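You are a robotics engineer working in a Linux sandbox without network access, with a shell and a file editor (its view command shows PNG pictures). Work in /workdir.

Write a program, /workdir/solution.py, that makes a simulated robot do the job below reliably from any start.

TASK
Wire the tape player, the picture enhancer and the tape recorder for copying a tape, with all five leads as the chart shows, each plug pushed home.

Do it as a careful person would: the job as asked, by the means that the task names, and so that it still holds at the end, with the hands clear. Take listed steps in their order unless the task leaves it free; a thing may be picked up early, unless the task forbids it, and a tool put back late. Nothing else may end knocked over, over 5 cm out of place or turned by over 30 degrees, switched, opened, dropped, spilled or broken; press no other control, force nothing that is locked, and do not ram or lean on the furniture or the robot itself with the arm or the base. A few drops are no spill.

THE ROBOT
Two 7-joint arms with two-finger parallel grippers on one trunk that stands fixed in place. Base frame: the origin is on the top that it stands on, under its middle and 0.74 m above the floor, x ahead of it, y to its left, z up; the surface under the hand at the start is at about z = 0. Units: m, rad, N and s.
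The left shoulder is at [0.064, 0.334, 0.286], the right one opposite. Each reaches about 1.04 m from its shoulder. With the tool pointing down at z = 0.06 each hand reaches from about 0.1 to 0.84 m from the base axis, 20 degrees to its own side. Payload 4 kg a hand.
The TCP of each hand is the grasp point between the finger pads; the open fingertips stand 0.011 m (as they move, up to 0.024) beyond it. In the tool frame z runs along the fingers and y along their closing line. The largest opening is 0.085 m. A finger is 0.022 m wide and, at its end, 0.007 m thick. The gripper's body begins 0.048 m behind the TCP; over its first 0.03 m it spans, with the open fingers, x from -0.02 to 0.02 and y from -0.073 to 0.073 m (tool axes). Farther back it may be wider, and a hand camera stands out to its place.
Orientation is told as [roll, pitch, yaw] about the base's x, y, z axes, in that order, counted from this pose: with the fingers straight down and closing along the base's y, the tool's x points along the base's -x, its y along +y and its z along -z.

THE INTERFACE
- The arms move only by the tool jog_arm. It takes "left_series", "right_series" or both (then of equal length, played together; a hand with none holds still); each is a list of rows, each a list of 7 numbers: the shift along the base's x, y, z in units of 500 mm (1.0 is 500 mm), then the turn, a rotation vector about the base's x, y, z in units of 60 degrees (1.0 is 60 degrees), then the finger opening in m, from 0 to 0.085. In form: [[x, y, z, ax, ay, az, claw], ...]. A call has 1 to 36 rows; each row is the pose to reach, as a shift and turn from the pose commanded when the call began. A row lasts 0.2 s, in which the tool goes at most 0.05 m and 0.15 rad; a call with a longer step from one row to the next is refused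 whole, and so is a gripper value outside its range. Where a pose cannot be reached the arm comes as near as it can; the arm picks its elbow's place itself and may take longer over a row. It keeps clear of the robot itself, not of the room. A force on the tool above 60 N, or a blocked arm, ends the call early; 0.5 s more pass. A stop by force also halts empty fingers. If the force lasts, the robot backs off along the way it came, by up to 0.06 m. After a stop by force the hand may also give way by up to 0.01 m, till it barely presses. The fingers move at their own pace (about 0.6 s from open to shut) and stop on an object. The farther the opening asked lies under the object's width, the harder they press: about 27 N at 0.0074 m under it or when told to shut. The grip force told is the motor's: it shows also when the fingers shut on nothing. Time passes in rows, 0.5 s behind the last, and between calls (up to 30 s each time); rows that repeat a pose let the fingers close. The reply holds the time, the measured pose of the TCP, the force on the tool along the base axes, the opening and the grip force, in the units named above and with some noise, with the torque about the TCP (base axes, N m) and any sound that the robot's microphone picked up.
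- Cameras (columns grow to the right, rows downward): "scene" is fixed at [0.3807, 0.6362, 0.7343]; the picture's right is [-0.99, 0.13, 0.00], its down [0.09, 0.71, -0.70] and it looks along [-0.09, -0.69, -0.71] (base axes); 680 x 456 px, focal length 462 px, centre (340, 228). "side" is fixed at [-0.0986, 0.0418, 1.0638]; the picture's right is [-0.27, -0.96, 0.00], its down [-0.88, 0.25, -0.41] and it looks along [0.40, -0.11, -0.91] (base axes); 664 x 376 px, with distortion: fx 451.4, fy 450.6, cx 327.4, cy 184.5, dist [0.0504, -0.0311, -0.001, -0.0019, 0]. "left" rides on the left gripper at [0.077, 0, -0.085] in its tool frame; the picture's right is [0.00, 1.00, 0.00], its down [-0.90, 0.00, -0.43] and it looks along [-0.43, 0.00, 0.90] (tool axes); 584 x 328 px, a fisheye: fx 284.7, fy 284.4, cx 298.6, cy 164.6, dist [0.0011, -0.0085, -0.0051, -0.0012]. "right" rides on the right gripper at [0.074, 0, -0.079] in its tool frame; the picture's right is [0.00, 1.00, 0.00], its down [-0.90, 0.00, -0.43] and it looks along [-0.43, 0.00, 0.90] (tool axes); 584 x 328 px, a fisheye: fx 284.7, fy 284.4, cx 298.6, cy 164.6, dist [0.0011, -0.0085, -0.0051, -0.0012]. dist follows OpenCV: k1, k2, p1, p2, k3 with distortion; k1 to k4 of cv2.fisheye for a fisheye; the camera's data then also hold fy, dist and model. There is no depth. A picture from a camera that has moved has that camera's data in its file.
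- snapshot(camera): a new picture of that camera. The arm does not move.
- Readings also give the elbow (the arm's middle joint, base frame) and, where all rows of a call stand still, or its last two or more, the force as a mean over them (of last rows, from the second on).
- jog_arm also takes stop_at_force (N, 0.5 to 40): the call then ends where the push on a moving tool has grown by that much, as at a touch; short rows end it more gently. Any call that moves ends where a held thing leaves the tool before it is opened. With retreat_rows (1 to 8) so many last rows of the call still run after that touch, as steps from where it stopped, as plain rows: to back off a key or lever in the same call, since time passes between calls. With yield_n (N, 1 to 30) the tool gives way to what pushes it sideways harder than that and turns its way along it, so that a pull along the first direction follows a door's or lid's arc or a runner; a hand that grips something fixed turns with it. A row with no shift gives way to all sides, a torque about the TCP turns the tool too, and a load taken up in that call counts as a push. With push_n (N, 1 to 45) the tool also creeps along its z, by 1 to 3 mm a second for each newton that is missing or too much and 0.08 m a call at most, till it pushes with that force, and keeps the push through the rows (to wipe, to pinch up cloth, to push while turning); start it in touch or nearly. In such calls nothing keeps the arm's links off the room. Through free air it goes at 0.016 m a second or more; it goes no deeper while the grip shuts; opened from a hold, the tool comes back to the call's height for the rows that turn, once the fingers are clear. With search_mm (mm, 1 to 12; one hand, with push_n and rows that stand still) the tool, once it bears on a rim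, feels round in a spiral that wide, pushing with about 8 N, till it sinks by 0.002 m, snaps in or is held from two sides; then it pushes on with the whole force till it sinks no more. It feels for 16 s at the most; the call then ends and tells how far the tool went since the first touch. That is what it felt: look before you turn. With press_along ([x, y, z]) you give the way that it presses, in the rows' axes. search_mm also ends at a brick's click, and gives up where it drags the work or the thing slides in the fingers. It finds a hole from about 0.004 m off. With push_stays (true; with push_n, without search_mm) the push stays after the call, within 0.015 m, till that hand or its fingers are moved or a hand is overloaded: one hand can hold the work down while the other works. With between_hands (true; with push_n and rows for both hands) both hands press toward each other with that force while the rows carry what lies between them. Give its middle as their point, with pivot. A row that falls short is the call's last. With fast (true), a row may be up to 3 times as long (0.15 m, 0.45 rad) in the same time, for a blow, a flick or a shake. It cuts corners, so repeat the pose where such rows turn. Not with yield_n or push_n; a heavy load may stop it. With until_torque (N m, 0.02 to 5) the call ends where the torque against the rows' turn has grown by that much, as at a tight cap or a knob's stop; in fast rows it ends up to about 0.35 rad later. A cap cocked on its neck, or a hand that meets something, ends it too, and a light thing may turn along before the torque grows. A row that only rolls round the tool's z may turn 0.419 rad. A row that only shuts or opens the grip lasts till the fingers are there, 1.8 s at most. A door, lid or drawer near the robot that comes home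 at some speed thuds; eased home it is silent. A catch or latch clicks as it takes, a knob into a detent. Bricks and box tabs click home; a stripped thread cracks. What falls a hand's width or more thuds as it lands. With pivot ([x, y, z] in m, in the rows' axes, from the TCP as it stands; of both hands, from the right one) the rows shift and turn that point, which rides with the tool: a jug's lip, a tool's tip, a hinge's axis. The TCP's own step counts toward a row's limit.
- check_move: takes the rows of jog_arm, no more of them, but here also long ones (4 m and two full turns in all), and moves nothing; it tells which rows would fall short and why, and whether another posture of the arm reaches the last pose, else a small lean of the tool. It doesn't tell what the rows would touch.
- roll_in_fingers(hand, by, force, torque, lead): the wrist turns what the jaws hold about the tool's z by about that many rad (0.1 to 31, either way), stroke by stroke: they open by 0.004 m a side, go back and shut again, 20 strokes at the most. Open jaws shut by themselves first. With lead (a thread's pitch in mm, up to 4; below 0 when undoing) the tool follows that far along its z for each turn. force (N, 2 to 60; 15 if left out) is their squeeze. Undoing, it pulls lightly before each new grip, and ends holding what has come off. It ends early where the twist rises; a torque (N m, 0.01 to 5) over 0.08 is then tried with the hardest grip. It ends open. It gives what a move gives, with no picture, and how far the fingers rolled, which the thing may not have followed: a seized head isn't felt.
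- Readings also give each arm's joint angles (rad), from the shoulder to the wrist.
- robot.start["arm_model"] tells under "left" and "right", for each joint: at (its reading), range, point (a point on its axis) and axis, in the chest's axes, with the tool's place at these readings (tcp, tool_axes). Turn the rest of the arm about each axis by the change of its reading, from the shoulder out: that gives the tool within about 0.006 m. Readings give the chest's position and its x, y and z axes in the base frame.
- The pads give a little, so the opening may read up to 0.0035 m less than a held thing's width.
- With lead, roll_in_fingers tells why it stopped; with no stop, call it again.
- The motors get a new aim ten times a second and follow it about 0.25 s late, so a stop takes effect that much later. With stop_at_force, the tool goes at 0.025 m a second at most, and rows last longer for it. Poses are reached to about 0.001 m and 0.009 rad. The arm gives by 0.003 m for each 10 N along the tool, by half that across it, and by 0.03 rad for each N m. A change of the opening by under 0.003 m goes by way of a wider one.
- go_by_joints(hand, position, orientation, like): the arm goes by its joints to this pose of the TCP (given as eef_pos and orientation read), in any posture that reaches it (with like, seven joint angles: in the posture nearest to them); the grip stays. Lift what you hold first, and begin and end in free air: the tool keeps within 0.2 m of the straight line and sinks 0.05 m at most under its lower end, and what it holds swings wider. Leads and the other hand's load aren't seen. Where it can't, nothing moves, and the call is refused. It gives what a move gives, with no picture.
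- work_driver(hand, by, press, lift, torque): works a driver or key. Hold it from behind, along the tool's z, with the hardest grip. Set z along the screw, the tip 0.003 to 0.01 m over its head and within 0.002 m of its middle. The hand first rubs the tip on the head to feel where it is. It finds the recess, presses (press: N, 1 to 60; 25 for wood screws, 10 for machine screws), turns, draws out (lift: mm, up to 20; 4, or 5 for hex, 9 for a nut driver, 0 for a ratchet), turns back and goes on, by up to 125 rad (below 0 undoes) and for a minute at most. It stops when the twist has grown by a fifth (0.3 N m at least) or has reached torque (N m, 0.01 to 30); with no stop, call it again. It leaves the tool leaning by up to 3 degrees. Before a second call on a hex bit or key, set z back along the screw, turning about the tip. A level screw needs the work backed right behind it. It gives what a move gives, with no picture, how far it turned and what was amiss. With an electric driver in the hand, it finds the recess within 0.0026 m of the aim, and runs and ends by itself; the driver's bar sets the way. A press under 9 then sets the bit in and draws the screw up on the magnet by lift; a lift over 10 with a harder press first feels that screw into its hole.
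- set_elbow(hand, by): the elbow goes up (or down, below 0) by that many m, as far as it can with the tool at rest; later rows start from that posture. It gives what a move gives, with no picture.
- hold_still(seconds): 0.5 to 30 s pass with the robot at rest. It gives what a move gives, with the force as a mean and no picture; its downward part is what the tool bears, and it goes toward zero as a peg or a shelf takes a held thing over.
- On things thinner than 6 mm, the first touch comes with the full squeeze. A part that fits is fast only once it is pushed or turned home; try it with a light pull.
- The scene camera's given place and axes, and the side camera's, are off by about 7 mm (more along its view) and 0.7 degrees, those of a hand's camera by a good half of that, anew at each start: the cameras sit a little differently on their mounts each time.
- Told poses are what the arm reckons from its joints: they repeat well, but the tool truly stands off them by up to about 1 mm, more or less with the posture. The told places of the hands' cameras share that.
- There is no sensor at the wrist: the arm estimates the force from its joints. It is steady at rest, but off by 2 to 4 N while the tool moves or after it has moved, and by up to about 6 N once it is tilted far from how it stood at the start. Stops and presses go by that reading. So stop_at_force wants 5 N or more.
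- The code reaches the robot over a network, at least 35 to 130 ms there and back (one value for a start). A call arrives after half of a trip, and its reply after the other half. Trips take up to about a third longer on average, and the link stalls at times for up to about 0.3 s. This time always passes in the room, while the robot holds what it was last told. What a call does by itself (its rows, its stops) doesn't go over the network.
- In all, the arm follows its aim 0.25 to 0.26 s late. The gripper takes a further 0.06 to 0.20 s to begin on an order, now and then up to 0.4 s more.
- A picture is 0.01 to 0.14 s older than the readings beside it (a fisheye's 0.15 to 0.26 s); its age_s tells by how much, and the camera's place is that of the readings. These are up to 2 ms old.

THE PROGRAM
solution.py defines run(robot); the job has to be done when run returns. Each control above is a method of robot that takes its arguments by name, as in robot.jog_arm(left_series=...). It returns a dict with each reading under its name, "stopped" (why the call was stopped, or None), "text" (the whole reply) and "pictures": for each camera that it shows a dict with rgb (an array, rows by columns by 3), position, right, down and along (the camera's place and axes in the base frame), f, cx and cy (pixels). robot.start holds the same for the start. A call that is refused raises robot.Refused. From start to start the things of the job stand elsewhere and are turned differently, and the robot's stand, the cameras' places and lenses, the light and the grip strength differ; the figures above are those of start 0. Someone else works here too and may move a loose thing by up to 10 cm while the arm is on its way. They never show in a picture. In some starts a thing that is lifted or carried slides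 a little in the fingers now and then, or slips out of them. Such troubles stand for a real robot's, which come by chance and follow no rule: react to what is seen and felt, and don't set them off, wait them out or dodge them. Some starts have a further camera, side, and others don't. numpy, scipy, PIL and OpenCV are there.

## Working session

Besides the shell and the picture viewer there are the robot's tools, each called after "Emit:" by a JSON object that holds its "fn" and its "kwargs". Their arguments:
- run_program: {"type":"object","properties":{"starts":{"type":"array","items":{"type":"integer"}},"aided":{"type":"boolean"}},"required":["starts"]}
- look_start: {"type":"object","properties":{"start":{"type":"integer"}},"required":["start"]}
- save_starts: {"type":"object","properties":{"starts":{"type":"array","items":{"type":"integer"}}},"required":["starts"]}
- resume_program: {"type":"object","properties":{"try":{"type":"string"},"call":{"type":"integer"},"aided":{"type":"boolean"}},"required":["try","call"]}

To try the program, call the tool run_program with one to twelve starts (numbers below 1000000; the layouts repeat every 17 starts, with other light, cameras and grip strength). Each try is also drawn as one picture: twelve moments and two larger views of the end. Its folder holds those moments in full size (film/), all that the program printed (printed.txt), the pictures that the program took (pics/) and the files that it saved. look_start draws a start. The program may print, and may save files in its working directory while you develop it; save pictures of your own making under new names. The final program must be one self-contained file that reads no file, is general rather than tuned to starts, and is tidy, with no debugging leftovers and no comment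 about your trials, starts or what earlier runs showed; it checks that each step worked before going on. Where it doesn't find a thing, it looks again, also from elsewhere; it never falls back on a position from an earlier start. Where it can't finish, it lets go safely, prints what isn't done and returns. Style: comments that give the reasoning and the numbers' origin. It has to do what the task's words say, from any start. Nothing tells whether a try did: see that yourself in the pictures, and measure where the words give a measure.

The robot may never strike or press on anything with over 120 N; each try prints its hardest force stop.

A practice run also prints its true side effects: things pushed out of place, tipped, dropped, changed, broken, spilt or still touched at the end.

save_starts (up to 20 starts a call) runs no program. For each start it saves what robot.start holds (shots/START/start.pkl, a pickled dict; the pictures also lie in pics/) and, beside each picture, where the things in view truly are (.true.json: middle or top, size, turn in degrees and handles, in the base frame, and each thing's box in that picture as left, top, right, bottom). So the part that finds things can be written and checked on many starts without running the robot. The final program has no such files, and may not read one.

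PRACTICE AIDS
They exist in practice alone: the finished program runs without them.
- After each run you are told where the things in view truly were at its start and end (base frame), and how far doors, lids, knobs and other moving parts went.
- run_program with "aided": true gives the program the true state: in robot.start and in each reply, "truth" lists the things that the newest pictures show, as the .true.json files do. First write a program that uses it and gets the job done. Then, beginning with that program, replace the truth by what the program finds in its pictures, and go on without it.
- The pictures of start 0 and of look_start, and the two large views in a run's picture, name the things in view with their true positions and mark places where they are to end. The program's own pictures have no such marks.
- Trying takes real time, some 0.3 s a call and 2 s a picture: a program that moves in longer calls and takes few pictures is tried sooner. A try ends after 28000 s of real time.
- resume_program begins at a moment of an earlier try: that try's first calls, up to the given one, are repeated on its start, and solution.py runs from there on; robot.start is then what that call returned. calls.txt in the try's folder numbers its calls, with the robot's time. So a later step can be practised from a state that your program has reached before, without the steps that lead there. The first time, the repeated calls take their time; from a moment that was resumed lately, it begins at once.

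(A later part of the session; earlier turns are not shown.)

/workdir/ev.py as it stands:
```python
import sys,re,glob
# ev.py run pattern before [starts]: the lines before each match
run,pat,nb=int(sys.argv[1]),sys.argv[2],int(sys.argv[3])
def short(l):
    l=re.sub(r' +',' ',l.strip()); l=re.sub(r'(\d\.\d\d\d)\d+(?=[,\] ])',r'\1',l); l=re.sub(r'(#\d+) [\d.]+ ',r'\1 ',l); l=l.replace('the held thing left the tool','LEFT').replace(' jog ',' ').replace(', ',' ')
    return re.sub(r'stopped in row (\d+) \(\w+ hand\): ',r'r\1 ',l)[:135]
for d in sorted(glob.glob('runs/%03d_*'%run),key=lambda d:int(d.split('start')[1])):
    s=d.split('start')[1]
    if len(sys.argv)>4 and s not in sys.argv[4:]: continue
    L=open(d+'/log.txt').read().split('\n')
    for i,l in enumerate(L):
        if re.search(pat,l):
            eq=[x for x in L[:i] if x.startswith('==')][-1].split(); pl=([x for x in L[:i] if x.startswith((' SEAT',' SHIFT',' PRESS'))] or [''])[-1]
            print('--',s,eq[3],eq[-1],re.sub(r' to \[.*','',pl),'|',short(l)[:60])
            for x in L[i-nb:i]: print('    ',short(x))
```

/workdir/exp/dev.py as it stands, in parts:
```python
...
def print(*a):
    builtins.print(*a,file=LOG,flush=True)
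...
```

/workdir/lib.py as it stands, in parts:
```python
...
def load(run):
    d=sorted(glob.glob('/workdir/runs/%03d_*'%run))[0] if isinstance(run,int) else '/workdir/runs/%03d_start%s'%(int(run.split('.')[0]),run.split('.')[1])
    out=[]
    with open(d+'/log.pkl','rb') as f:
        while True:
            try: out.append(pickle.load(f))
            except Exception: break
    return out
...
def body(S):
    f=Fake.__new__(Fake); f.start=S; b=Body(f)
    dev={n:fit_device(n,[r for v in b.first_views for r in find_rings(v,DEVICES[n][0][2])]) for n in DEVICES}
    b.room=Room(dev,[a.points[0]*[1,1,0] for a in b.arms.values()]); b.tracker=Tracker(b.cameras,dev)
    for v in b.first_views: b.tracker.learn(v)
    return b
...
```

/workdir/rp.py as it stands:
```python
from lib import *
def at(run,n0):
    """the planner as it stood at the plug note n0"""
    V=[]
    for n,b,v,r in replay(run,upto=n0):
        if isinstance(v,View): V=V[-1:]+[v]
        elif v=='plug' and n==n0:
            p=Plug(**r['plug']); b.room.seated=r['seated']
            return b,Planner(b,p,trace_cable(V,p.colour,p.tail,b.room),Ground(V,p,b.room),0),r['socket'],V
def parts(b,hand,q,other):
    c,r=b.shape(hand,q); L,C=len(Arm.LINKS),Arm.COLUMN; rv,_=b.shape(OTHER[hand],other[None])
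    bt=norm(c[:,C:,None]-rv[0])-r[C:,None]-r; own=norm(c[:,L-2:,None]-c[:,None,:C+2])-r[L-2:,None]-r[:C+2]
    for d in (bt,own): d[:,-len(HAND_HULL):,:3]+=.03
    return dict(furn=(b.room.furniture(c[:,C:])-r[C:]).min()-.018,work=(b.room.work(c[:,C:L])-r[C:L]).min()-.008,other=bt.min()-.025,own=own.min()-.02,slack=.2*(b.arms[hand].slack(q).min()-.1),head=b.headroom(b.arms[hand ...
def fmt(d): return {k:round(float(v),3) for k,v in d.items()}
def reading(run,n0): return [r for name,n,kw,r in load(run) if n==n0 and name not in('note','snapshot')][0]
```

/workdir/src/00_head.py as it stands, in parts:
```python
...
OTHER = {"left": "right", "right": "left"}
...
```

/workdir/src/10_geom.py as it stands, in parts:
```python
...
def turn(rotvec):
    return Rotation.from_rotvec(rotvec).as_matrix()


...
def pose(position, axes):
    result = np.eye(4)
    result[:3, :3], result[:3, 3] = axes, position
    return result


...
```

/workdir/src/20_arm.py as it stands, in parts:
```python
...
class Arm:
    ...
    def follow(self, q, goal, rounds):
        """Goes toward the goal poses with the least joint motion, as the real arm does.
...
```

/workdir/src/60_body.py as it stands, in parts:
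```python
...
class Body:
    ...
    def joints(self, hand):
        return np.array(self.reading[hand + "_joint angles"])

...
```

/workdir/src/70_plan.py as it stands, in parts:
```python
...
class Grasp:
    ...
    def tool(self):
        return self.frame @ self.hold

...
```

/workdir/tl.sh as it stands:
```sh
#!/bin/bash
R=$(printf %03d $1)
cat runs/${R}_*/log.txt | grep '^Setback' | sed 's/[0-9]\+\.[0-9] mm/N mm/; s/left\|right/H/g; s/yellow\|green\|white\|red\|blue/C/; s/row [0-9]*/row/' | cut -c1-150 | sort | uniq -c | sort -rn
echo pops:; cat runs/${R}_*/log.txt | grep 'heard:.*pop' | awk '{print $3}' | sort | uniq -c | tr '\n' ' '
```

```bash
cd /workdir && export OMP_NUM_THREADS=1 OPENBLAS_NUM_THREADS=1; python3 sm.py 37 | cut -c1-200; ./tl.sh 37; python3 mv.py 37 | cut -c1-400
```

```text
START 16
  unpin 3 HEAVE pla (31 13 -10) SHOVE enh (18 -1 0)
  #247 white r1 (382 -200 6) h-96 t0 SHIFT r r0 l50 k38 st7>(328 -220 8) s-90 c2.9
START 30
  unpin 2 HEAVE rec (11 0 2)
  #103 yellow e1 (296 -59 6) h-118 t0 SEAT l r0 l42 k0 s-135 c1.6 !robot refused: it found no w
  #117 yellow e2 (296 -59 6) h-116 t0 SEAT l r0 l42 k0 s-135 c1.9 !fingers came down on somethi
  #229 white r1 (405 -404 6) h-86 t0 SHIFT r r0 l-25 k0 st13>(311 -350 8) s-90 c0.9
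  #317 blue p1 (264 393 6) h90 t0 SEAT l r0 l50 k12 s60 c1.2 !plug did not snap in.
START 53
  #14 yellow p1 (274 387 6) h95 t0 SHIFT l r0 l-50 k0 st19>(276 570 8) s112 c0.2
  #52 yellow e1 (307 261 10) h92 t1 SHOVE pla (39 1 0)
  #76 yellow e2 (307 261 6) h104 t0 SHIFT r r0 l0 k38 st7>(274 290 8) s158 c3.4
  #166 red p1 (215 414 6) h91 t0 SEAT l r0 l58 k12 s90 c1.9 !no clear way for left arm.
  #175 red p2 (215 414 6) h91 t0 SEAT l r0 l58 k12 s90 c2.5 !no clear way for left arm.
  #181 red p3 (215 414 6) h91 t0 SEAT l r0 l58 k12 s90 c2.1 !no clear way for left arm.
  #207 red p4 (215 414 6) h91 t0 SHIFT r r0 l25 k0 st19>(294 287 8) s68 c1.2
  #226 red p5 (304 296 8) h33 t7 SEAT r r0 l58 k0 s-165 c4.0 !plug did not snap in.
  #337 blue p1 (145 427 6) h91 t0 SHIFT l r0 l-50 k0 st7>(250 473 8) s112 c0.4
  #377 blue r1 (161 -287 6) h-94 t0 SEAT r r0 l58 k-12 s-60 c1.6 !arm has no room for that mov
  #397 blue r2 (161 -287 6) h-106 t0 SEAT r r0 l58 k0 s-60 c1.5 !arm has no room for that mov
  #417 blue r3 (161 -288 6) h-106 t0 SEAT r r0 l58 k0 s-75 c2.0 !right arm has no room for ca
  #428 blue r4 (161 -288 6) h-106 t0 SHIFT l r0 l50 k0 st7>(212 -145 8) s-113 c1.9
START 54
  unpin 5 HEAVE rec (3 1 0) HEAVE pla no SHOVE pla (9 0 0)
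  #200 green r1 (451 -544 6) h-72 t0 SHIFT r r0 l-25 k0 st50>(276 -483 8) s-113 c2.0
  #238 green e1 (404 -120 13) h24 t-23 SEAT l r-30 l58 k-12 s165 c2.7 !plug did not snap in.
  #276 green e2 (402 -122 12) h32 t-24 SEAT l r-30 l50 k-12 s150 c2.7 !plug did not snap in.
  #333 red p1 (195 111 6) h99 t0 SEAT l r0 l58 k0 s60 c0.9 !left arm did not get there (
START 55
  #14 yellow p1 (374 430 6) h90 t0 SHIFT l r0 l-25 k0 st13>(374 524 8) s90 c0.2
  #53 yellow e1 (370 63 12) h-22 t-26 g4 SEAT l r30 l42 k0 s-135 c0.7
  #121 green e1 (348 -87 10) h-109 t15 SEAT l r0 l22 k0 s180 c3.3 !plug is not where it was mea
  #237 red r1 (374 -285 8) h-114 t-7 SHIFT l r0 l0 k0 st7>(304 -263 8) s-113 c0.9 !arm has no room for that mov
  #252 red r2 (374 -285 8) h-114 t-6 SHIFT l r0 l0 k0 st7>(334 -264 8) s-90 c1.1 !left arm has no room for car
  #264 red r3 (374 -284 8) h-114 t-6 SHIFT l r0 l0 k0 st7>(334 -277 8) s-90 c0.9
  #285 red r4 (334 -273 8) h-125 t-5 SHIFT l r0 l0 k0 st7>(305 -278 8) s-113 c0.6
  #352 blue r1 (251 -340 6) h-87 t0 SEAT r r0 l58 k0 s-60 c1.2 !fingers, 2.4 mm apart PRESS3
  #416 green r2 (468 -161 94) h-146 t-81 g3 SEAT l r30 l32 k0 s180 c1.4 !fingers, 3.7 mm apart POP
START 60
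  #14 yellow p1 (394 297 6) h67 t0 SHIFT l r0 l50 k0 st110>(313 308 8) s90 c2.0
START 61
  #38 yellow e1 (387 22 6) h-100 t0 SHIFT l r0 l-50 k-25 st7>(261 153 8) s-135 c2.0
  #146 white r1 (398 -204 6) h-83 t0 SHOVE rec (20 0 0)
START 62
START 63
  #57 green r1 (382 -351 6) h-92 t0 SHOVE rec (9 -3 4)
  #78 green r2 !robot refused: it found no w
  #229 blue p1 (137 326 6) h95 t0 SHIFT l r0 l50 k0 st86>(244 177 8) s68 c1.8
START 64
  unpin 2 HEAVE rec (8 -1 3)
  #194 white r1 (418 -413 6) h-85 t0 SHIFT r r0 l0 k0 st7>(322 -500 8) s-113 c0.5
START 65
  #129 white r1 (248 -152 6) h-91 t0 SEAT r r0 l58 k24 s-75 c3.2 !plug did not snap in.
START 66
  #14 yellow p1 (326 355 6) h90 t0 SHIFT l r0 l-50 k0 st7>(285 442 8) s90 c0.3
  #52 yellow e1 (352 -60 6) h-94 t0 !robot refused: it found no w DRAGGED
  #77 yellow e2 SHIFT r r-60 l25 k0 st158>(306 18 79) s-163 c4.9 FOLLOW
  #108 yellow e3 (279 -13 10) h140 t-9 SEAT r r0 l50 k-12 s-105 c2.1 !right arm has no room for ca
  #127 yellow e4 (279 -13 10) h141 t-9 SHIFT l r-30 l0 k0 st50>(346 -14 10) s-135 c1.6
  #208 red p1 (301 176 8) h99 t8 SHIFT r r0 l-25 k25 st7>(261 115 9) s90 c1.6
  #252 white r1 (301 -398 6) h-97 t0 SHIFT l r0 l50 k38 st7>(261 -349 8) s-90 c2.5
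  #299 white p1 (257 242 8) h106 t5 SEAT l r0 l32 k0 s75 c2.6 !plug did not snap in.
  #390 blue r1 (191 -371 6) h-94 t0 SEAT r r0 l58 k-12 s-120 c1.4 !arm has no room for that mov
  #410 blue r2 (189 -372 6) h-107 t0 SEAT r r0 l58 k0 s-120 c1.6 !arm has no room for that mov
      6 Setback: the plug did not snap in.
      5 Setback: the arm has no room for that move.
      3 Setback: the robot refused: it found no way there; nothing moved.
      3 Setback: the H arm has no room for the carry.
      3 Setback: no clear way for the H arm.
      2 Setback: the fingers, N mm apart, do not hold the lead as they should.
      1 Setback: the plug is not where it was measuC.
      1 Setback: the fingers came down on something.
      1 Setback: the H arm did not get there (None).
pops:
      1 carry_out 37.16 | pla #23-58 [512 224   1]>[543 238  -9] | enh #71-81 [473 -17  -2]>[492 -19  -2] | yellow y0.01 #0-153 +6 | yellow y0.01 #153-161 +0 | green y-0.05 #0-201 +5 | green y-0.05 #201-209 +0
37.30 | rec #27-47 [ 500 -255    0]>[ 512 -256    3] | yellow y0.01 #0-149 +5 | yellow y0.01 #149-157 +0 | green y-0.04 #0-198 +6 | green y-0.04 #198-209 +0
37.53 | pla #62-76 [411 255   4]>[450 256   4] | yellow y0.06 #0-115 +3 | yellow y0.06 #115-125 +1
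37.54 | rec #41-60 [ 506 -347    8]>[ 509 -346    9] | pla #88-98 [511 101  -1]>[521 101  -1] | enh #293-306 [ 483 -115    0]>[ 487 -107    0] | green y-0.14 #0-327 +7 | green y-0.14 #327-336 +0
37.55 | yellow y0.02 #0-93 +6 | yellow y0.02 #93-101 +0 | white y-0.21 #451-489 +2
37.60 | green y-0.09 #0-122 +4 | green y-0.09 #122-130 +0
37.61 | yellow y0.07 #0-74 +6 | green y0.01 #0-120 +7 | green y0.01 #120-128 +0 | rec #156-170 [ 520 -202    1]>[ 540 -202    1]
37.62 | yellow y0.01 #0-50 +7 | yellow y0.01 #50-58 +0 | green y-0.04 #0-92 +6 | green y-0.04 #92-101 +0
37.63 | yellow y0.04 #0-51 +7 | yellow y0.04 #51-60 +1 | rec #64-78 [ 509 -233   -4]>[ 518 -236    1]
37.64 | rec #26-46 [ 500 -255    0]>[ 508 -257    4] | green y-0.05 #0-167 +7 | green y-0.05 #167-175 +0
37.65 | yellow y0.11 #0-56 +6 | yellow y0.11 #56-64 +0 | green y0.05 #0-100 +7 | green y0.05 #100-108 +0
37.66 | enh #65-76 [432 -57  12]>[465 -50  12] | yellow y-0.03 #0-163 +6 | yellow y-0.03 #163-171 +0 | green y-0.08 #0-203 +3 | green y-0.08 #203-212 +1
```

```bash
cd /workdir && export OMP_NUM_THREADS=1 OPENBLAS_NUM_THREADS=1; for s in 30 63 66; do grep -B5 -A1 "REFUSED" runs/037_start$s/log.txt | cut -c1-330; echo; done; grep -c REFUSED runs/037_*/log.txt | tr '\n' ' '
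```

```text
       #114 211.3 close_views jog right [0.2487, -0.017, 0.0914] F [1.7, -0.2, 0.6] gap 0.0241
       #115 212.1 close_views jog right [0.2491, -0.0173, 0.0913] F [1.18, -0.7, 0.7] gap 0.0241
 PLUG #116 [ 0.2961 -0.059   0.0065] head -118 tilt 0 match 0.69 err [ 0.1 -0.  -0.5] yaw 154.0 tilt 88
 SEAT left roll 0 lean 42 skew 0 rev 0 st 0.019 side -135 to [0.476 0.015 0.079] cost 1.56
       #117 217.6 get_ready go_ right [0.5114, -0.1079, 0.4986] F [-1.1, -0.7, -0.9] gap 0.0241
 REFUSED go_by_joints {'hand': 'right', 'position': array([ 0.217, -0.44 ,  0.903]), 'orientation': array([-2.268,  0.737,  0.573]), 'like': array([ 0.111, -0.872, -0.084,  1.751, -1.758, -0.608,  1.379])} [-0.024, 0.499, 0.113, 1.752, -0.607, 1.203, -0.864] [0.815, -0.023, -0.106, 1.799, -2.023, -0.955, 2.121]
Setback: the robot refused: it found no way there; nothing moved.

       #77 157.8 shove jog right [0.452, -0.2342, 0.3223] F [0.92, 1.46, 1.18] gap 0.0236
  now True [ 0.52   -0.2351  0.0122]
== #78 t158 green ('recorder', 'VIDEO IN') 2
  guess #78 green [ 0.3819 -0.3512  0.0066] head -92 match 0.80
       #79 162.9 close_views go_ right [0.4941, -0.3664, 0.3511] F [0.6, 2.4, -0.6] gap 0.0236
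 REFUSED go_by_joints {'hand': 'right', 'position': array([ 0.362, -0.369,  0.115]), 'orientation': array([-0.321, -0.035, -3.129]), 'like': array([ 0.085,  0.467,  0.664,  2.167, -0.678,  0.941,  1.064])} [1.14, 1.14, -0.41, 0.632, 0.716, 1.351, -1.389] [0.169, 0.173, 0.524, 1.588, -0.361, 1.279, 1.454]
Setback: the robot refused: it found no way there; nothing moved.

       #72 153.7 shove jog left [0.333, -0.0782, 0.1308] F [0.1, 0.8, 1.1] gap 0.0
       #73 155.4 shove jog left [0.3333, -0.0781, 0.1308] F [-0.23, 0.35, 1.12] gap 0.024
       #74 159.6 shove jog right [0.4238, -0.0551, 0.3027] F [1.0, -1.5, -0.4] gap 0.0236
       #75 160.5 shove jog right [0.4238, -0.055, 0.3027] F [1.01, -1.5, -0.55] gap 0.0236
       #77 170.2 shove go_ right [0.4767, -0.0466, 0.4213] F [0.9, -1.9, -0.7] gap 0.0236
 REFUSED go_by_joints {'hand': 'right', 'position': array([0.377, 0.022, 0.28 ]), 'orientation': array([ 0.362,  0.348, -3.013]), 'like': array([ 1.025,  0.496, -0.18 ,  1.424,  0.559,  1.432, -1.264])} [0.796, 0.67, -0.597, 1.719, 0.845, 1.002, 1.117] [0.661, 0.419, -0.232, 1.025, 0.422, 1.669, -0.319]
Setback: the robot refused: it found no way there; nothing moved.

runs/037_start16/log.txt:0 runs/037_start30/log.txt:1 runs/037_start53/log.txt:0 runs/037_start54/log.txt:0 runs/037_start55/log.txt:0 runs/037_start60/log.txt:0 runs/037_start61/log.txt:0 runs/037_start62/log.txt:0 runs/037_start63/log.txt:1 runs/037_start64/log.txt:0 runs/037_start65/log.txt:0 runs/037_start66/log.txt:1 
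```

```bash
cd /workdir && export OMP_NUM_THREADS=1 OPENBLAS_NUM_THREADS=1; python3 ev.py 37 "no room for th|no clear way" 4 | cut -c1-170 | head -90; cat t4.py
```

```text
-- 53 red 1  SEAT left roll 0 lean 58 skew 12 rev 0 st 0.019 side 90 | Setback: no clear way for the left arm.
     PLUG #173 [0.215 0.414 0.006] head 91 tilt 0 match 0.90 err [-0. 0.3 -0.5] yaw 9.0 tilt 90
     SEAT left roll 0 lean 58 skew 12 rev 0 st 0.019 side 90 to [0.397 0.229 0.094] cost 1.85
     #174 get_ready right [0.351 -0.329 0.719] F [0.2 -0.1 -0.2] gap 0.0244
     #175 get_ready go_ right [0.351 -0.328 0.719] F [-1.4 -0.3 -1.2] gap 0.0244
-- 53 red 2  SEAT left roll 0 lean 58 skew 12 rev 0 st 0.019 side 90 | Setback: no clear way for the left arm.
     #179 close_views left [0.206 0.474 0.093] F [2.2 0.3 1.3] gap 0.0244
     #180 close_views left [0.206 0.474 0.093] F [2.47 0.89 1.47] gap 0.0244
     PLUG #181 [0.215 0.414 0.006] head 91 tilt 0 match 0.90 err [ 0.2 0.4 -0.5] yaw 9.0 tilt 90
     SEAT left roll 0 lean 58 skew 12 rev 0 st 0.019 side 90 to [0.397 0.229 0.094] cost 2.53
-- 53 red 3  SEAT left roll 0 lean 58 skew 12 rev 0 st 0.019 side 90 | Setback: no clear way for the left arm.
     #185 close_views left [0.239 0.480 0.086] F [-0.3 2.9 1.4] gap 0.0244
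     #186 close_views left [0.239 0.480 0.086] F [-1.07 2.62 1.03] gap 0.0244
     PLUG #187 [0.215 0.414 0.006] head 91 tilt 0 match 0.90 err [ 0.3 0.5 -0.5] yaw 9.0 tilt 90
     SEAT left roll 0 lean 58 skew 12 rev 0 st 0.019 side 90 to [0.397 0.229 0.094] cost 2.15
-- 53 blue 1  SEAT right roll 0 lean 58 skew -12 rev 0 st 0.019 side -60 | Setback: the arm has no room for that move.
     #394 lay_back right [0.165 -0.270 0.047] F [-0.5 0.5 0.7] gap 0.0127
     #395 lay_back right [0.165 -0.270 0.022] F [-0.1 1.3 3.9] gap 0.0127
     #396 lay_back right [0.165 -0.269 0.022] F [-0.18 1.05 1.1] gap 0.0283
     #397 lay_back right [0.164 -0.269 0.192] F [0.7 0.6 -1.3] gap 0.0283
-- 53 blue 2  SEAT right roll 0 lean 58 skew 0 rev 0 st 0.019 side -60 | Setback: the arm has no room for that move.
     #414 lay_back right [0.166 -0.270 0.047] F [-0.1 1.1 1.6] gap 0.0127
     #415 lay_back right [0.165 -0.270 0.022] F [-0.3 1.3 2.8] gap 0.0127
     #416 lay_back right [0.165 -0.270 0.022] F [-0.04 1.38 2.8] gap 0.0237
     #417 lay_back right [0.165 -0.270 0.193] F [-0.8 1.0 -1.4] gap 0.0237
-- 53 blue 3  SEAT right roll 0 lean 58 skew 0 rev 0 st 0.019 side -75 | Setback: the right arm has no room for the carry.
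     #425 get_ready right [0.180 -0.243 0.210] F [1.3 1.3 1.2] gap 0.0237
     #426 get_ready right [0.171 -0.258 0.198] F [0.7 1.3 0.3] gap 0.0237
     #427 get_ready right [0.165 -0.270 0.197] F [-0.5 1.5 -0.5] gap 0.0237
     #428 get_ready go_ right [0.165 -0.270 0.197] F [0.6 1.8 0.2] gap 0.0237
-- 55 red 1  SHIFT left roll 0 lean 0 skew 0 rev 0 st 0.007 side -113 | Setback: the arm has no room for that move.
     #249 get_ready go_ left [0.357 -0.265 0.226] F [1.6 1.1 0.2] gap 0.0245
     #250 get_ready go_ left [0.368 -0.293 0.118] F [1.1 -0.5 1.2] gap 0.0245
     #251 lay_back left [0.368 -0.293 0.119] F [0.35 -0.77 1.27] gap 0.0245
     #252 lay_back left [0.368 -0.291 0.134] F [1.9 0.5 0.7] gap 0.024 left hand out of reach approached as far as the arm can: row 2 (row 2
-- 55 red 2  SHIFT left roll 0 lean 0 skew 0 rev 0 st 0.007 side -90 | Setback: the left arm has no room for the carry.
     #261 get_ready right [0.349 -0.328 0.719] F [0.1 -1.4 -1.8] gap 0.0235
     #262 get_ready go_ left [0.540 -0.006 0.528] F [0.6 0.8 -1.1] gap 0.0245
     #263 get_ready go_ left [0.369 -0.294 0.118] F [2.4 -0.8 0.4] gap 0.0245
     #264 get_ready go_ left [0.369 -0.294 0.119] F [2.8 1.1 0.2] gap 0.0245
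-- 66 yellow 3  SEAT right roll 0 lean 50 skew -12 rev 0 st 0.019 side -105 | Setback: the right arm has no room for the carry.
     #124 get_ready left [0.353 0.328 0.719] F [-1.1 2.6 -0.1] gap 0.024
     #125 get_ready go_ left [0.351 0.328 0.719] F [-1.3 1.5 1.4] gap 0.024
     #126 get_ready right [0.284 -0.020 0.165] F [1.1 -0.2 2.1] gap 0.024
     #127 get_ready go_ right [0.284 -0.020 0.165] F [0.9 -1.5 1.4] gap 0.024
-- 66 blue 1  SEAT right roll 0 lean 58 skew -12 rev 0 st 0.019 side -120 | Setback: the arm has no room for that move.
     #407 lay_back right [0.194 -0.353 0.046] F [0.0 -0.7 1.7] gap 0.0128
     #408 lay_back right [0.194 -0.353 0.022] F [-0.2 -0.4 1.8] gap 0.0128
     #409 lay_back right [0.194 -0.353 0.022] F [-0.06 0.01 1.63] gap 0.0281
     #410 lay_back right [0.193 -0.353 0.192] F [1.1 -1.2 -1.1] gap 0.0281
-- 66 blue 2  SEAT right roll 0 lean 58 skew 0 rev 0 st 0.019 side -120 | Setback: the arm has no room for that move.
     #426 lay_back right [0.194 -0.355 0.046] F [0.7 0.9 2.2] gap 0.0128
     #427 lay_back right [0.194 -0.354 0.023] F [0.4 -0.8 3.0] gap 0.0128
     #428 lay_back right [0.194 -0.354 0.023] F [0.24 -0.72 3.13] gap 0.024
     #429 lay_back right [0.194 -0.355 0.193] F [1.1 -1.2 0.5] gap 0.024
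from rp import *
for a in sys.argv[1:]:
    run,n=a.split(':'); N=[m for name,m,kw,r in load(run) if name=='note' and kw=='plug' and m>int(n)][0]
    b,pl,s,V=at(run,N); t=time.time(); pin=pl.pinned(); print(a,pl.plug.centre,len(pl.cable),pin and (pin[0].name,inward(pin[0].frame,pin[1][[0,-1]])[:,:2].ravel()))
    if pin:
        d=pin[0]; g=place_behind(b.room,d,pin[1],d.place); m=g.frame@np.linalg.inv(d.frame); c=clasp(b,d,m)
        print('   ',(g.place-d.place)*[1000,1000,57.3],'clear %.0f'%(1000*g.distance(pin[1]).min()),c and [(w[2][:3,3],round(np.degrees(np.arccos(-w[2][2,2]))),w[2][2,0]>0,q.round(1)) for w,q in c.values()],'%.0fs'%(time.time()-t))
```

```bash
cd /workdir && export OMP_NUM_THREADS=1 OPENBLAS_NUM_THREADS=1; cat > t15.py <<'E'
from rp import *
# real joints vs foreseen, call by call
for a in sys.argv[1:]:
    run,rng=a.split(':'); lo,hi=map(int,rng.split('-')); L=load(run); b=body(L[0][3]); print(a)
    for name,n,kw,r in L[1:]:
        if name in('note','snapshot'): continue
        if lo<=n<=hi:
            h=kw.get('hand') or ('left' if 'left_series' in kw else 'right'); q0=b.joints(h); T=b.tool(h); arm=b.arms[h]
            if name=='jog_arm':
                q=q0[None]
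                for w in kw[h+'_series']: q,_=arm.follow(q,pose(T[:3,3]+np.array(w[:3])*.5,turn(np.array(w[3:6])*np.radians(60))@T[:3,:3]),3)
                q=q[0]
            else: q=np.array(kw['like'])
            b.reading=r; print(n,name[:3],h,b.tool(h)[:3,3].round(3),b.joints(h).round(2),'dev',(b.joints(h)-q).round(2),fmt(parts(b,h,b.joints(h)[None],b.joints(OTHER[h]))).values())
        b.reading=r
print(b.arms['right'].low,b.arms['right'].high)
E
python3 t15.py 37.53:388-393 37.53:427-428 37.55:250-251 37.66:401-406 37.66:126-127 | sed 's/dict_values//; s/  */ /g'
```

```text
37.53:388-393
388 jog right [ 0.165 -0.27 0.197] [ 1.25 0.56 0.29 2.14 0.15 1.43 -2.88] dev [-0.01 -0. -0.01 0. 0. 0. -0. ] ([0.154, 0.08, 0.249, 0.015, 0.014, 0.004])
389 jog right [ 0.165 -0.27 0.047] [ 1.37 1.02 0.45 2.14 -0.08 1.03 -2.7 ] dev [ 0.15 0.04 0.21 0. -0.16 0.01 0.21] ([0.096, 0.062, 0.191, 0.056, 0.052, -0.021])
391 jog right [ 0.166 -0.27 0.023] [ 1.36 1.08 0.43 2.13 -0.11 0.98 -2.7 ] dev [0. 0. 0. 0. 0. 0. 0.] ([0.091, 0.059, 0.177, 0.057, 0.052, -0.044])
392 jog right [ 0.166 -0.27 0.023] [ 1.36 1.08 0.43 2.13 -0.11 0.98 -2.7 ] dev [ 0. -0. -0. 0. 0. 0. -0.] ([0.091, 0.059, 0.178, 0.057, 0.052, -0.044])
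393 jog right [ 0.164 -0.27 0.206] [ 1.49 0.59 0.61 2.14 0.09 1.44 -2.71] dev [ 0.02 0. 0.02 0. -0. -0. 0. ] ([0.124, 0.079, 0.248, 0.017, 0.048, 0.007])
37.53:427-428
427 jog right [ 0.166 -0.271 0.198] [ 1.39 0.58 0.48 2.14 0.11 1.42 -2.78] dev [ 0. -0. -0. 0. 0. -0. -0.01] ([0.141, 0.079, 0.25, 0.017, 0.034, 0.005])
428 go_ right [ 0.166 -0.271 0.197] [ 1.28 0.56 0.32 2.14 0.14 1.43 -2.87] dev [ 0.02 0. 0.02 0. -0. -0. 0.01] ([0.155, 0.08, 0.25, 0.015, 0.018, 0.004])
37.55:250-251
250 go_ left [ 0.368 -0.293 0.118] [ 1.16 1.35 0.16 0.05 -0.06 1.82 0.88] dev [ 0. -0.01 0.02 0.03 -0.02 -0.02 0.01] ([0.15, 0.044, 0.131, 0.431, -0.017, 0.009])
251 jog left [ 0.368 -0.293 0.119] [ 1.16 1.35 0.16 0.05 -0.06 1.82 0.88] dev [ 0. -0. -0. 0.01 -0. -0. 0. ] ([0.15, 0.044, 0.131, 0.431, -0.016, 0.009])
37.66:401-406
401 go_ right [ 0.195 -0.354 0.197] [ 1.1 0.51 0.37 2.3 0.33 1.27 -2.8 ] dev [ 0. 0. 0. 0. -0. -0. 0.] ([0.188, 0.081, 0.335, -0.001, 0.026, 0.005])
402 jog right [ 0.195 -0.354 0.047] [ 1.16 1.02 0.44 2.3 0.13 0.78 -2.72] dev [ 0.11 0.03 0.14 0.01 -0.13 -0.03 0.17] ([0.148, 0.062, 0.245, 0.043, 0.025, -0.02])
404 jog right [ 0.195 -0.354 0.022] [ 1.18 1.11 0.46 2.28 0.05 0.74 -2.66] dev [ 0.04 0.02 0.05 -0. -0.06 -0. 0.07] ([0.139, 0.058, 0.224, 0.044, 0.03, -0.045])
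405 jog right [ 0.195 -0.354 0.022] [ 1.18 1.11 0.47 2.28 0.05 0.74 -2.66] dev [ 0. -0. 0. -0. -0. 0. 0.] ([0.14, 0.058, 0.224, 0.044, 0.03, -0.045])
406 jog right [ 0.194 -0.354 0.176] [ 1.3 0.64 0.66 2.32 0.23 1.15 -2.63] dev [ 0. 0. 0. -0. -0. 0. -0.] ([0.164, 0.078, 0.32, 0.008, 0.022, -0.005])
37.66:126-127
126 jog right [ 0.284 -0.021 0.165] [ 0.12 0.52 -0.38 2.04 -0.69 0.88 2.31] dev [ 0. 0. 0. -0. 0. 0.01 -0.01] ([0.088, 0.081, 0.3, 0.173, 0.078, 0.063])
127 go_ right [ 0.285 -0.021 0.165] [-0.17 0.65 -0.82 2.03 -0.38 0.74 2.01] dev [ 0.01 -0.01 0.02 0. -0.02 0.01 0.02] ([0.088, 0.078, 0.301, 0.173, 0.08, 0.063])
[-3.0543 -2.1991 -3.0543 0.0349 -3.0543 -2.042 -3.0543] [3.0543 2.1991 3.0543 2.5307 3.0543 2.042 3.0543]
```

```bash
cd /workdir && ls && wc -l src/*.py && cat mk.sh && cat src/00_head.py src/10_geom.py src/20_arm.py
```

```text
__pycache__
c1.py
c2.py
c3.py
c4.py
ed.py
ev.py
exp
fin.py
h1.py
k0.py
k1.py
k2.py
k3.py
k4.py
k5.py
k6.py
k7.py
k8.py
lg.sh
lib.py
mk.sh
mock.py
mont.py
mv.py
old
p1.py
p2.py
pics
pl.py
pp.sh
rp.py
runs
seg.sh
shots
show.py
sm.py
solution.py
src
start0
t1.py
t10.py
t10b.py
t11.py
t12.py
t13.py
t14.py
t15.py
t2.py
t3.py
t4.py
t5.py
t6.py
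t7.py
t8.py
t9.py
tl.sh
tmp
vis.py
    49 src/00_head.py
   101 src/10_geom.py
   132 src/20_arm.py
    86 src/30_view.py
   225 src/40_sockets.py
   240 src/50_leads.py
   424 src/60_body.py
   368 src/70_plan.py
    92 src/75_heave.py
   540 src/80_job.py
  2257 total
#!/bin/bash
# mk.sh [exp files]: concatenates the sources (and development extras) into solution.py
cd /workdir; cat src/*.py "$@" > solution.py; python3 -m py_compile solution.py; date
"""Wires the tape player, the picture enhancer and the tape recorder as the chart shows."""
import contextlib
import functools
import itertools
import re
from dataclasses import dataclass, replace

import cv2
import numpy as np
from scipy import ndimage
from scipy.spatial import cKDTree
from scipy.spatial.transform import Rotation

HANDS = ("left", "right")
OTHER = {"left": "right", "right": "left"}
EX, EY, EZ = np.eye(3)
FINGERS_DOWN = np.diag([-1.0, 1.0, -1.0])  # the tool's axes at orientation [0, 0, 0]

# The chart, line by line: the lead's colour and the two sockets that it joins.
CHART = {
    "yellow": (("player", "VIDEO OUT"), ("enhancer", "IN")),
    "green": (("enhancer", "OUT"), ("recorder", "VIDEO IN")),
    "white": (("player", "SOUND 1"), ("recorder", "SOUND 1")),
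    "red": (("player", "SOUND 2"), ("recorder", "SOUND 2")),
    "blue": (("player", "PAUSE"), ("recorder", "PAUSE")),
}
LEAD_OF = {socket: colour for colour, pair in CHART.items() for socket in pair}
PARTNER = {a: b for pair in CHART.values() for a, b in (pair, pair[::-1])}

# The devices as measured (m): depth, width and height; and for each labelled socket the colour
# of its ring and how far it lies to the left of the middle. All sockets are holes in the top.
DEVICES = {
    "player": ((0.19, 0.25, 0.075), {"PAUSE": ("blue", 0.075), "SOUND 1": ("white", 0.025),
                                     "SOUND 2": ("red", -0.025), "VIDEO OUT": ("yellow", -0.075)}),
    "recorder": ((0.19, 0.25, 0.075), {"VIDEO IN": ("yellow", 0.075), "SOUND 1": ("white", 0.025),
                                       "SOUND 2": ("red", -0.025), "PAUSE": ("blue", -0.075)}),
    "enhancer": ((0.12, 0.14, 0.060), {"IN": ("yellow", 0.03), "OUT": ("yellow", -0.03)}),
}
SOCKET_INSET = 0.040   # from a device's front to its row of sockets
RING_RADIUS = 0.011

# The leads as measured (m). A plug is a pin, a barrel, whose face comes to sit on the device,
# and a tapering sleeve from which the cable leaves.
CABLE_LENGTH = {"yellow": 0.30, "green": 0.30, "white": 0.62, "red": 0.62, "blue": 0.76}
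PIN_LENGTH = {"yellow": 0.010, "green": 0.010, "white": 0.010, "red": 0.010, "blue": 0.014}
CABLE_RADIUS = 0.002
BARREL_RADIUS = 0.0065
BARREL_LENGTH = 0.026
PLUG_LENGTH = 0.038    # barrel and sleeve


# ---------------------------------------------------------------------------------------------
# Geometry
# ---------------------------------------------------------------------------------------------

def norm(v):
    return np.linalg.norm(v, axis=-1)


def unit(v):
    v = np.asarray(v, float)
    return v / np.maximum(norm(v), 1e-12)[..., None]


def turn(rotvec):
    return Rotation.from_rotvec(rotvec).as_matrix()


def rotvec(matrix):
    return Rotation.from_matrix(matrix).as_rotvec()


def level(angle):
    """The level direction at this angle from the base's x."""
    return np.stack([np.cos(angle), np.sin(angle), np.zeros_like(angle)], -1)


def heading(v):
    return np.arctan2(v[1], v[0])


def wrap(angle):
    return (angle + np.pi) % (2 * np.pi) - np.pi


def ramp(value, zero, one):
    """0 at `zero`, 1 at `one`, linear in between and flat outside."""
    return np.clip((value - zero) / (one - zero), 0, 1)


def pose(position, axes):
    result = np.eye(4)
    result[:3, :3], result[:3, 3] = axes, position
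    return result


def aligned(position, along, up):
    """The pose with its x along one direction and its z as near as can be to the other."""
    across = unit(np.cross(up, along))
    return pose(position, np.c_[along, across, np.cross(along, across)])


def shifted(frame, shift):
    return pose(frame[:3, 3] + shift, frame[:3, :3])


def outward(frame, points):
    """Points given in a frame, in the frame's parent."""
    return np.asarray(points) @ frame[:3, :3].T + frame[:3, 3]


def carried(frames, points):
    """The same for many frames at once."""
    frames = np.asarray(frames)
    return frames[..., None, :3, 3] + points @ np.swapaxes(frames[..., :3, :3], -1, -2)


def inward(frame, points):
    """Points given in a frame's parent, in the frame."""
    return (np.asarray(points) - frame[:3, 3]) @ frame[:3, :3]


def blend(a, b, shares):
    """The poses at these shares of the way from one pose to another."""
    shift, swing = b[:3, 3] - a[:3, 3], rotvec(b[:3, :3] @ a[:3, :3].T)
    shares = np.asarray(shares)[:, None]
    return list(map(pose, a[:3, 3] + shares * shift, turn(shares * swing) @ a[:3, :3]))


def steps_through(poses, step=0.048, angle=0.14):
    """Poses from the first (left out) through all others, in steps that a row allows."""
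    result = []
    for a, b in zip(poses, poses[1:]):
        swing = np.arccos(np.clip((np.sum(a[:3, :3] * b[:3, :3]) - 1) / 2, -1, 1))
        count = int(max(1, np.ceil(norm(b[:3, 3] - a[:3, 3]) / step), np.ceil(swing / angle)))
        result += blend(a, b, np.arange(1, count + 1) / count)
    return result


def box_distance(points, half):
    """Signed distance from a box that is centred on the origin."""
    x, y, z = (np.abs(points[..., i]) - half[i] for i in range(3))
    outside = np.sqrt(np.maximum(x, 0) ** 2 + np.maximum(y, 0) ** 2 + np.maximum(z, 0) ** 2)
    return outside + np.minimum(np.maximum(np.maximum(x, y), z), 0)


def segment_distance(points, a, b):
    a, b = np.asarray(a, float), np.asarray(b, float)
    share = np.clip((points - a) @ (b - a) / max((b - a) @ (b - a), 1e-12), 0, 1)
    return norm(points - a - share[..., None] * (b - a))


# ---------------------------------------------------------------------------------------------
# The robot's shape and kinematics
# ---------------------------------------------------------------------------------------------

PAD_END = 0.0238       # how far the nearly shut fingertips stand beyond the TCP
PAD_HALF = 0.011       # half a finger's width
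WRIST = (0, 0, -0.30)  # the wrist joint, in tool axes


@functools.cache
def hand_balls(gap):
    """The nearly shut hand as balls (x, y, z, radius) in tool axes, after its outline."""
    balls = []
    for sx, sy in itertools.product((-1, 1), (-1, 1)):
        balls += [(sx * x, sy * y, z, r) for x, y, z, r in (
            (0.0080, gap / 2 + 0.0035, 0.0205, 0.0037),        # fingertip
            (0.0060, gap / 2 + 0.0060, 0.0110, 0.0065),        # finger
            (0.0060, gap / 2 + 0.0060, -0.0020, 0.0068),
            (0.0080, gap / 2 + 0.0080, -0.0200, 0.0100),       # its two hinges
            (0.0050, gap / 2 + 0.0230, -0.0250, 0.0100),
            (0.0080, gap / 2 + 0.0060, -0.0400, 0.0120),       # inner link
            (0.0030, gap / 4 + 0.0350, -0.0470, 0.0130),       # outer link
            (0.0030, gap / 6 + 0.0490, -0.0680, 0.0140))]      # knuckle
    for sy in (-1, 1):
        balls += [(0.0, sy * (gap / 2 + 0.0035), 0.0203, 0.0037),   # middle of the fingertip
                  (0.0, sy * 0.022, -0.072, 0.024),            # palm
                  (-0.042, sy * 0.010, -0.094, 0.016),         # box on the back of the hand
                  (-0.042, sy * 0.010, -0.110, 0.016),
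                  (0.063, sy * 0.030, -0.153, 0.022)]          # housing on the wrist
    balls += [(0.063, 0.0, -0.153, 0.022), (0.080, 0.0, -0.097, 0.026)]   # ... and the camera
    balls += [(0.0, 0.0, z, 0.041) for z in (-0.115, -0.15, -0.185, -0.22)]
    return np.array(balls)


# The same, coarsely, for keeping well away from things.
HAND_HULL = np.array([(0, 0, -0.21, 0.043), (0, 0, -0.16, 0.043), (-0.008, 0, -0.11, 0.05),
                      (0.058, 0.022, -0.153, 0.03), (0.058, -0.022, -0.153, 0.03),
                      (0.08, 0, -0.097, 0.027), (0, 0.04, -0.06, 0.035), (0, -0.04, -0.06, 0.035),
                      (0, 0, -0.005, 0.03)])


class Arm:
    """One arm's kinematics, for many postures at a time."""

    # The links as balls: (joints before it, between which joints, share of the way, radius).
    LINKS = ([(1, 0, 1, s, 0.052) for s in (-0.9, -0.45, 0.0, 0.45)] + [(1, 0, 1, 1.0, 0.072)]
             + [(2, 1, 3, s, 0.058) for s in (0.2, 0.35, 0.5, 0.65, 0.8)] + [(3, 1, 3, 1.0, 0.072)]
             + [(4, 3, 5, s, 0.052) for s in (0.25, 0.45, 0.65, 0.82)] + [(5, 3, 5, 1.0, 0.058)]
             + [(6, 5, 6, 0.3, 0.045)])
    COLUMN = 5   # so many of these balls make up the column that carries the shoulder

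    def __init__(self, model, chest):
        self.at = np.array(model["at"])
        self.low, self.high = np.array(model["range"]).T
        self.points = outward(chest, model["point"])
        self.axes = unit(np.array(model["axis"]) @ chest[:3, :3].T)
        self.tool = chest @ pose(model["tcp"], turn(rotvec(np.array(model["tool_axes"]).T)))
        self.skew = np.array([np.cross(np.eye(3), a) for a in self.axes])
        self.radii = np.array([link[4] for link in self.LINKS])

    def forward(self, q):
        """For postures q (n x 7): a point on each joint's axis, the axes and the tool's pose."""
        n = len(q)
        axes, origin = np.tile(np.eye(3), (n, 1, 1)), np.zeros((n, 3))
        points, directions = np.empty((n, 7, 3)), np.empty((n, 7, 3))
        for i in range(7):
            points[:, i], directions[:, i] = axes @ self.points[i] + origin, axes @ self.axes[i]
            angle, k = (q[:, i] - self.at[i])[:, None, None], self.skew[i]
            axes = axes @ (np.eye(3) + np.sin(angle) * k + (1 - np.cos(angle)) * (k @ k))
            origin = points[:, i] - axes @ self.points[i]
        tool = np.tile(np.eye(4), (n, 1, 1))
        tool[:, :3, :3], tool[:, :3, 3] = axes @ self.tool[:3, :3], axes @ self.tool[:3, 3] + origin
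        return points, directions, tool

    def follow(self, q, goal, rounds):
        """Goes toward the goal poses with the least joint motion, as the real arm does.
        Gives the postures and what is left to go."""
        goal = np.broadcast_to(goal, (len(q), 4, 4))
        for done in range(rounds + 1):
            points, directions, tool = self.forward(q)
            swing = 0.5 * np.cross(tool[:, :3, :3], goal[:, :3, :3], axis=1).sum(2)
            error = np.concatenate([goal[:, :3, 3] - tool[:, :3, 3], 0.3 * swing], 1)
            if done == rounds:
                return q, np.abs(tool - goal).max((1, 2))
            jac = np.concatenate([np.cross(directions, tool[:, None, :3, 3] - points),
                                  0.3 * directions], 2)
            gram = jac.transpose(0, 2, 1) @ jac + 1e-5 * np.eye(6)
            step = (jac @ np.linalg.solve(gram, error[..., None]))[..., 0]
            q = q + step / np.maximum(1, np.abs(step).max(1, keepdims=True) / 0.5)

    def slack(self, q):
        """How far the joint that is nearest to its end is from it."""
        return np.minimum(q - self.low, self.high - q).min(-1)

    def wrist(self, tools):
        return tools[..., :3, 3] - tools[..., :3, 2] * norm(self.tool[:3, 3] - self.points[5])

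    def wrist_lever(self, q, way):
        """The longest lever that a force on the tool, along `way`, has about a wrist joint."""
        points, directions, tool = self.forward(q)
        levers = (np.cross(tool[:, None, :3, 3] - points, way) * directions).sum(2)
        return np.abs(levers[:, 4:]).max(1)

    def span(self, tools):
        """From the shoulder to the wrist; the elbow's range allows 0.28 to 0.73 m."""
        return norm(self.wrist(np.asarray(tools)) - self.points[1])

    def postures(self, goals):
        """Postures with the elbow up that reach the goals: (index of the goal, posture)."""
        seeds = []
        for goal in goals:
            facing = heading(self.wrist(goal) - self.points[0]) * np.sign(self.axes[0][2])
            seeds += [(facing + swivel, 0.5 + 0.2 * abs(swivel), 1.3 * swivel, 1.7, roll, bend, 0)
                      for swivel in (-1.3, -0.8, -0.4, 0, 0.4, 0.8, 1.3)
                      for roll, bend in ((0, 1.0), (0, -0.8), (1.5, 1.0), (-1.5, 1.0))]
        index = np.repeat(np.arange(len(goals)), len(seeds) // len(goals))
        q, goals = np.array(seeds), np.array(goals)[index]
        _, directions, tool = self.forward(q)
        q[:, 6] = np.arctan2((np.cross(tool[:, :3, 1], goals[:, :3, 1]) * directions[:, 6]).sum(1),
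                             (tool[:, :3, 1] * goals[:, :3, 1]).sum(1))
        q, left = self.follow(q, goals, 14)
        q = wrap(q)
        good = (left < 1e-3) & (self.slack(q) > 0)
        index, q = index[good], q[good]
        _, distinct = np.unique(np.c_[index, np.round(q / 0.5)], axis=0, return_index=True)
        return index[distinct], q[distinct]

    def link_centres(self, points):
        return np.stack([points[:, a] + s * (points[:, b] - points[:, a])
                         for _, a, b, s, _ in self.LINKS], 1)
```

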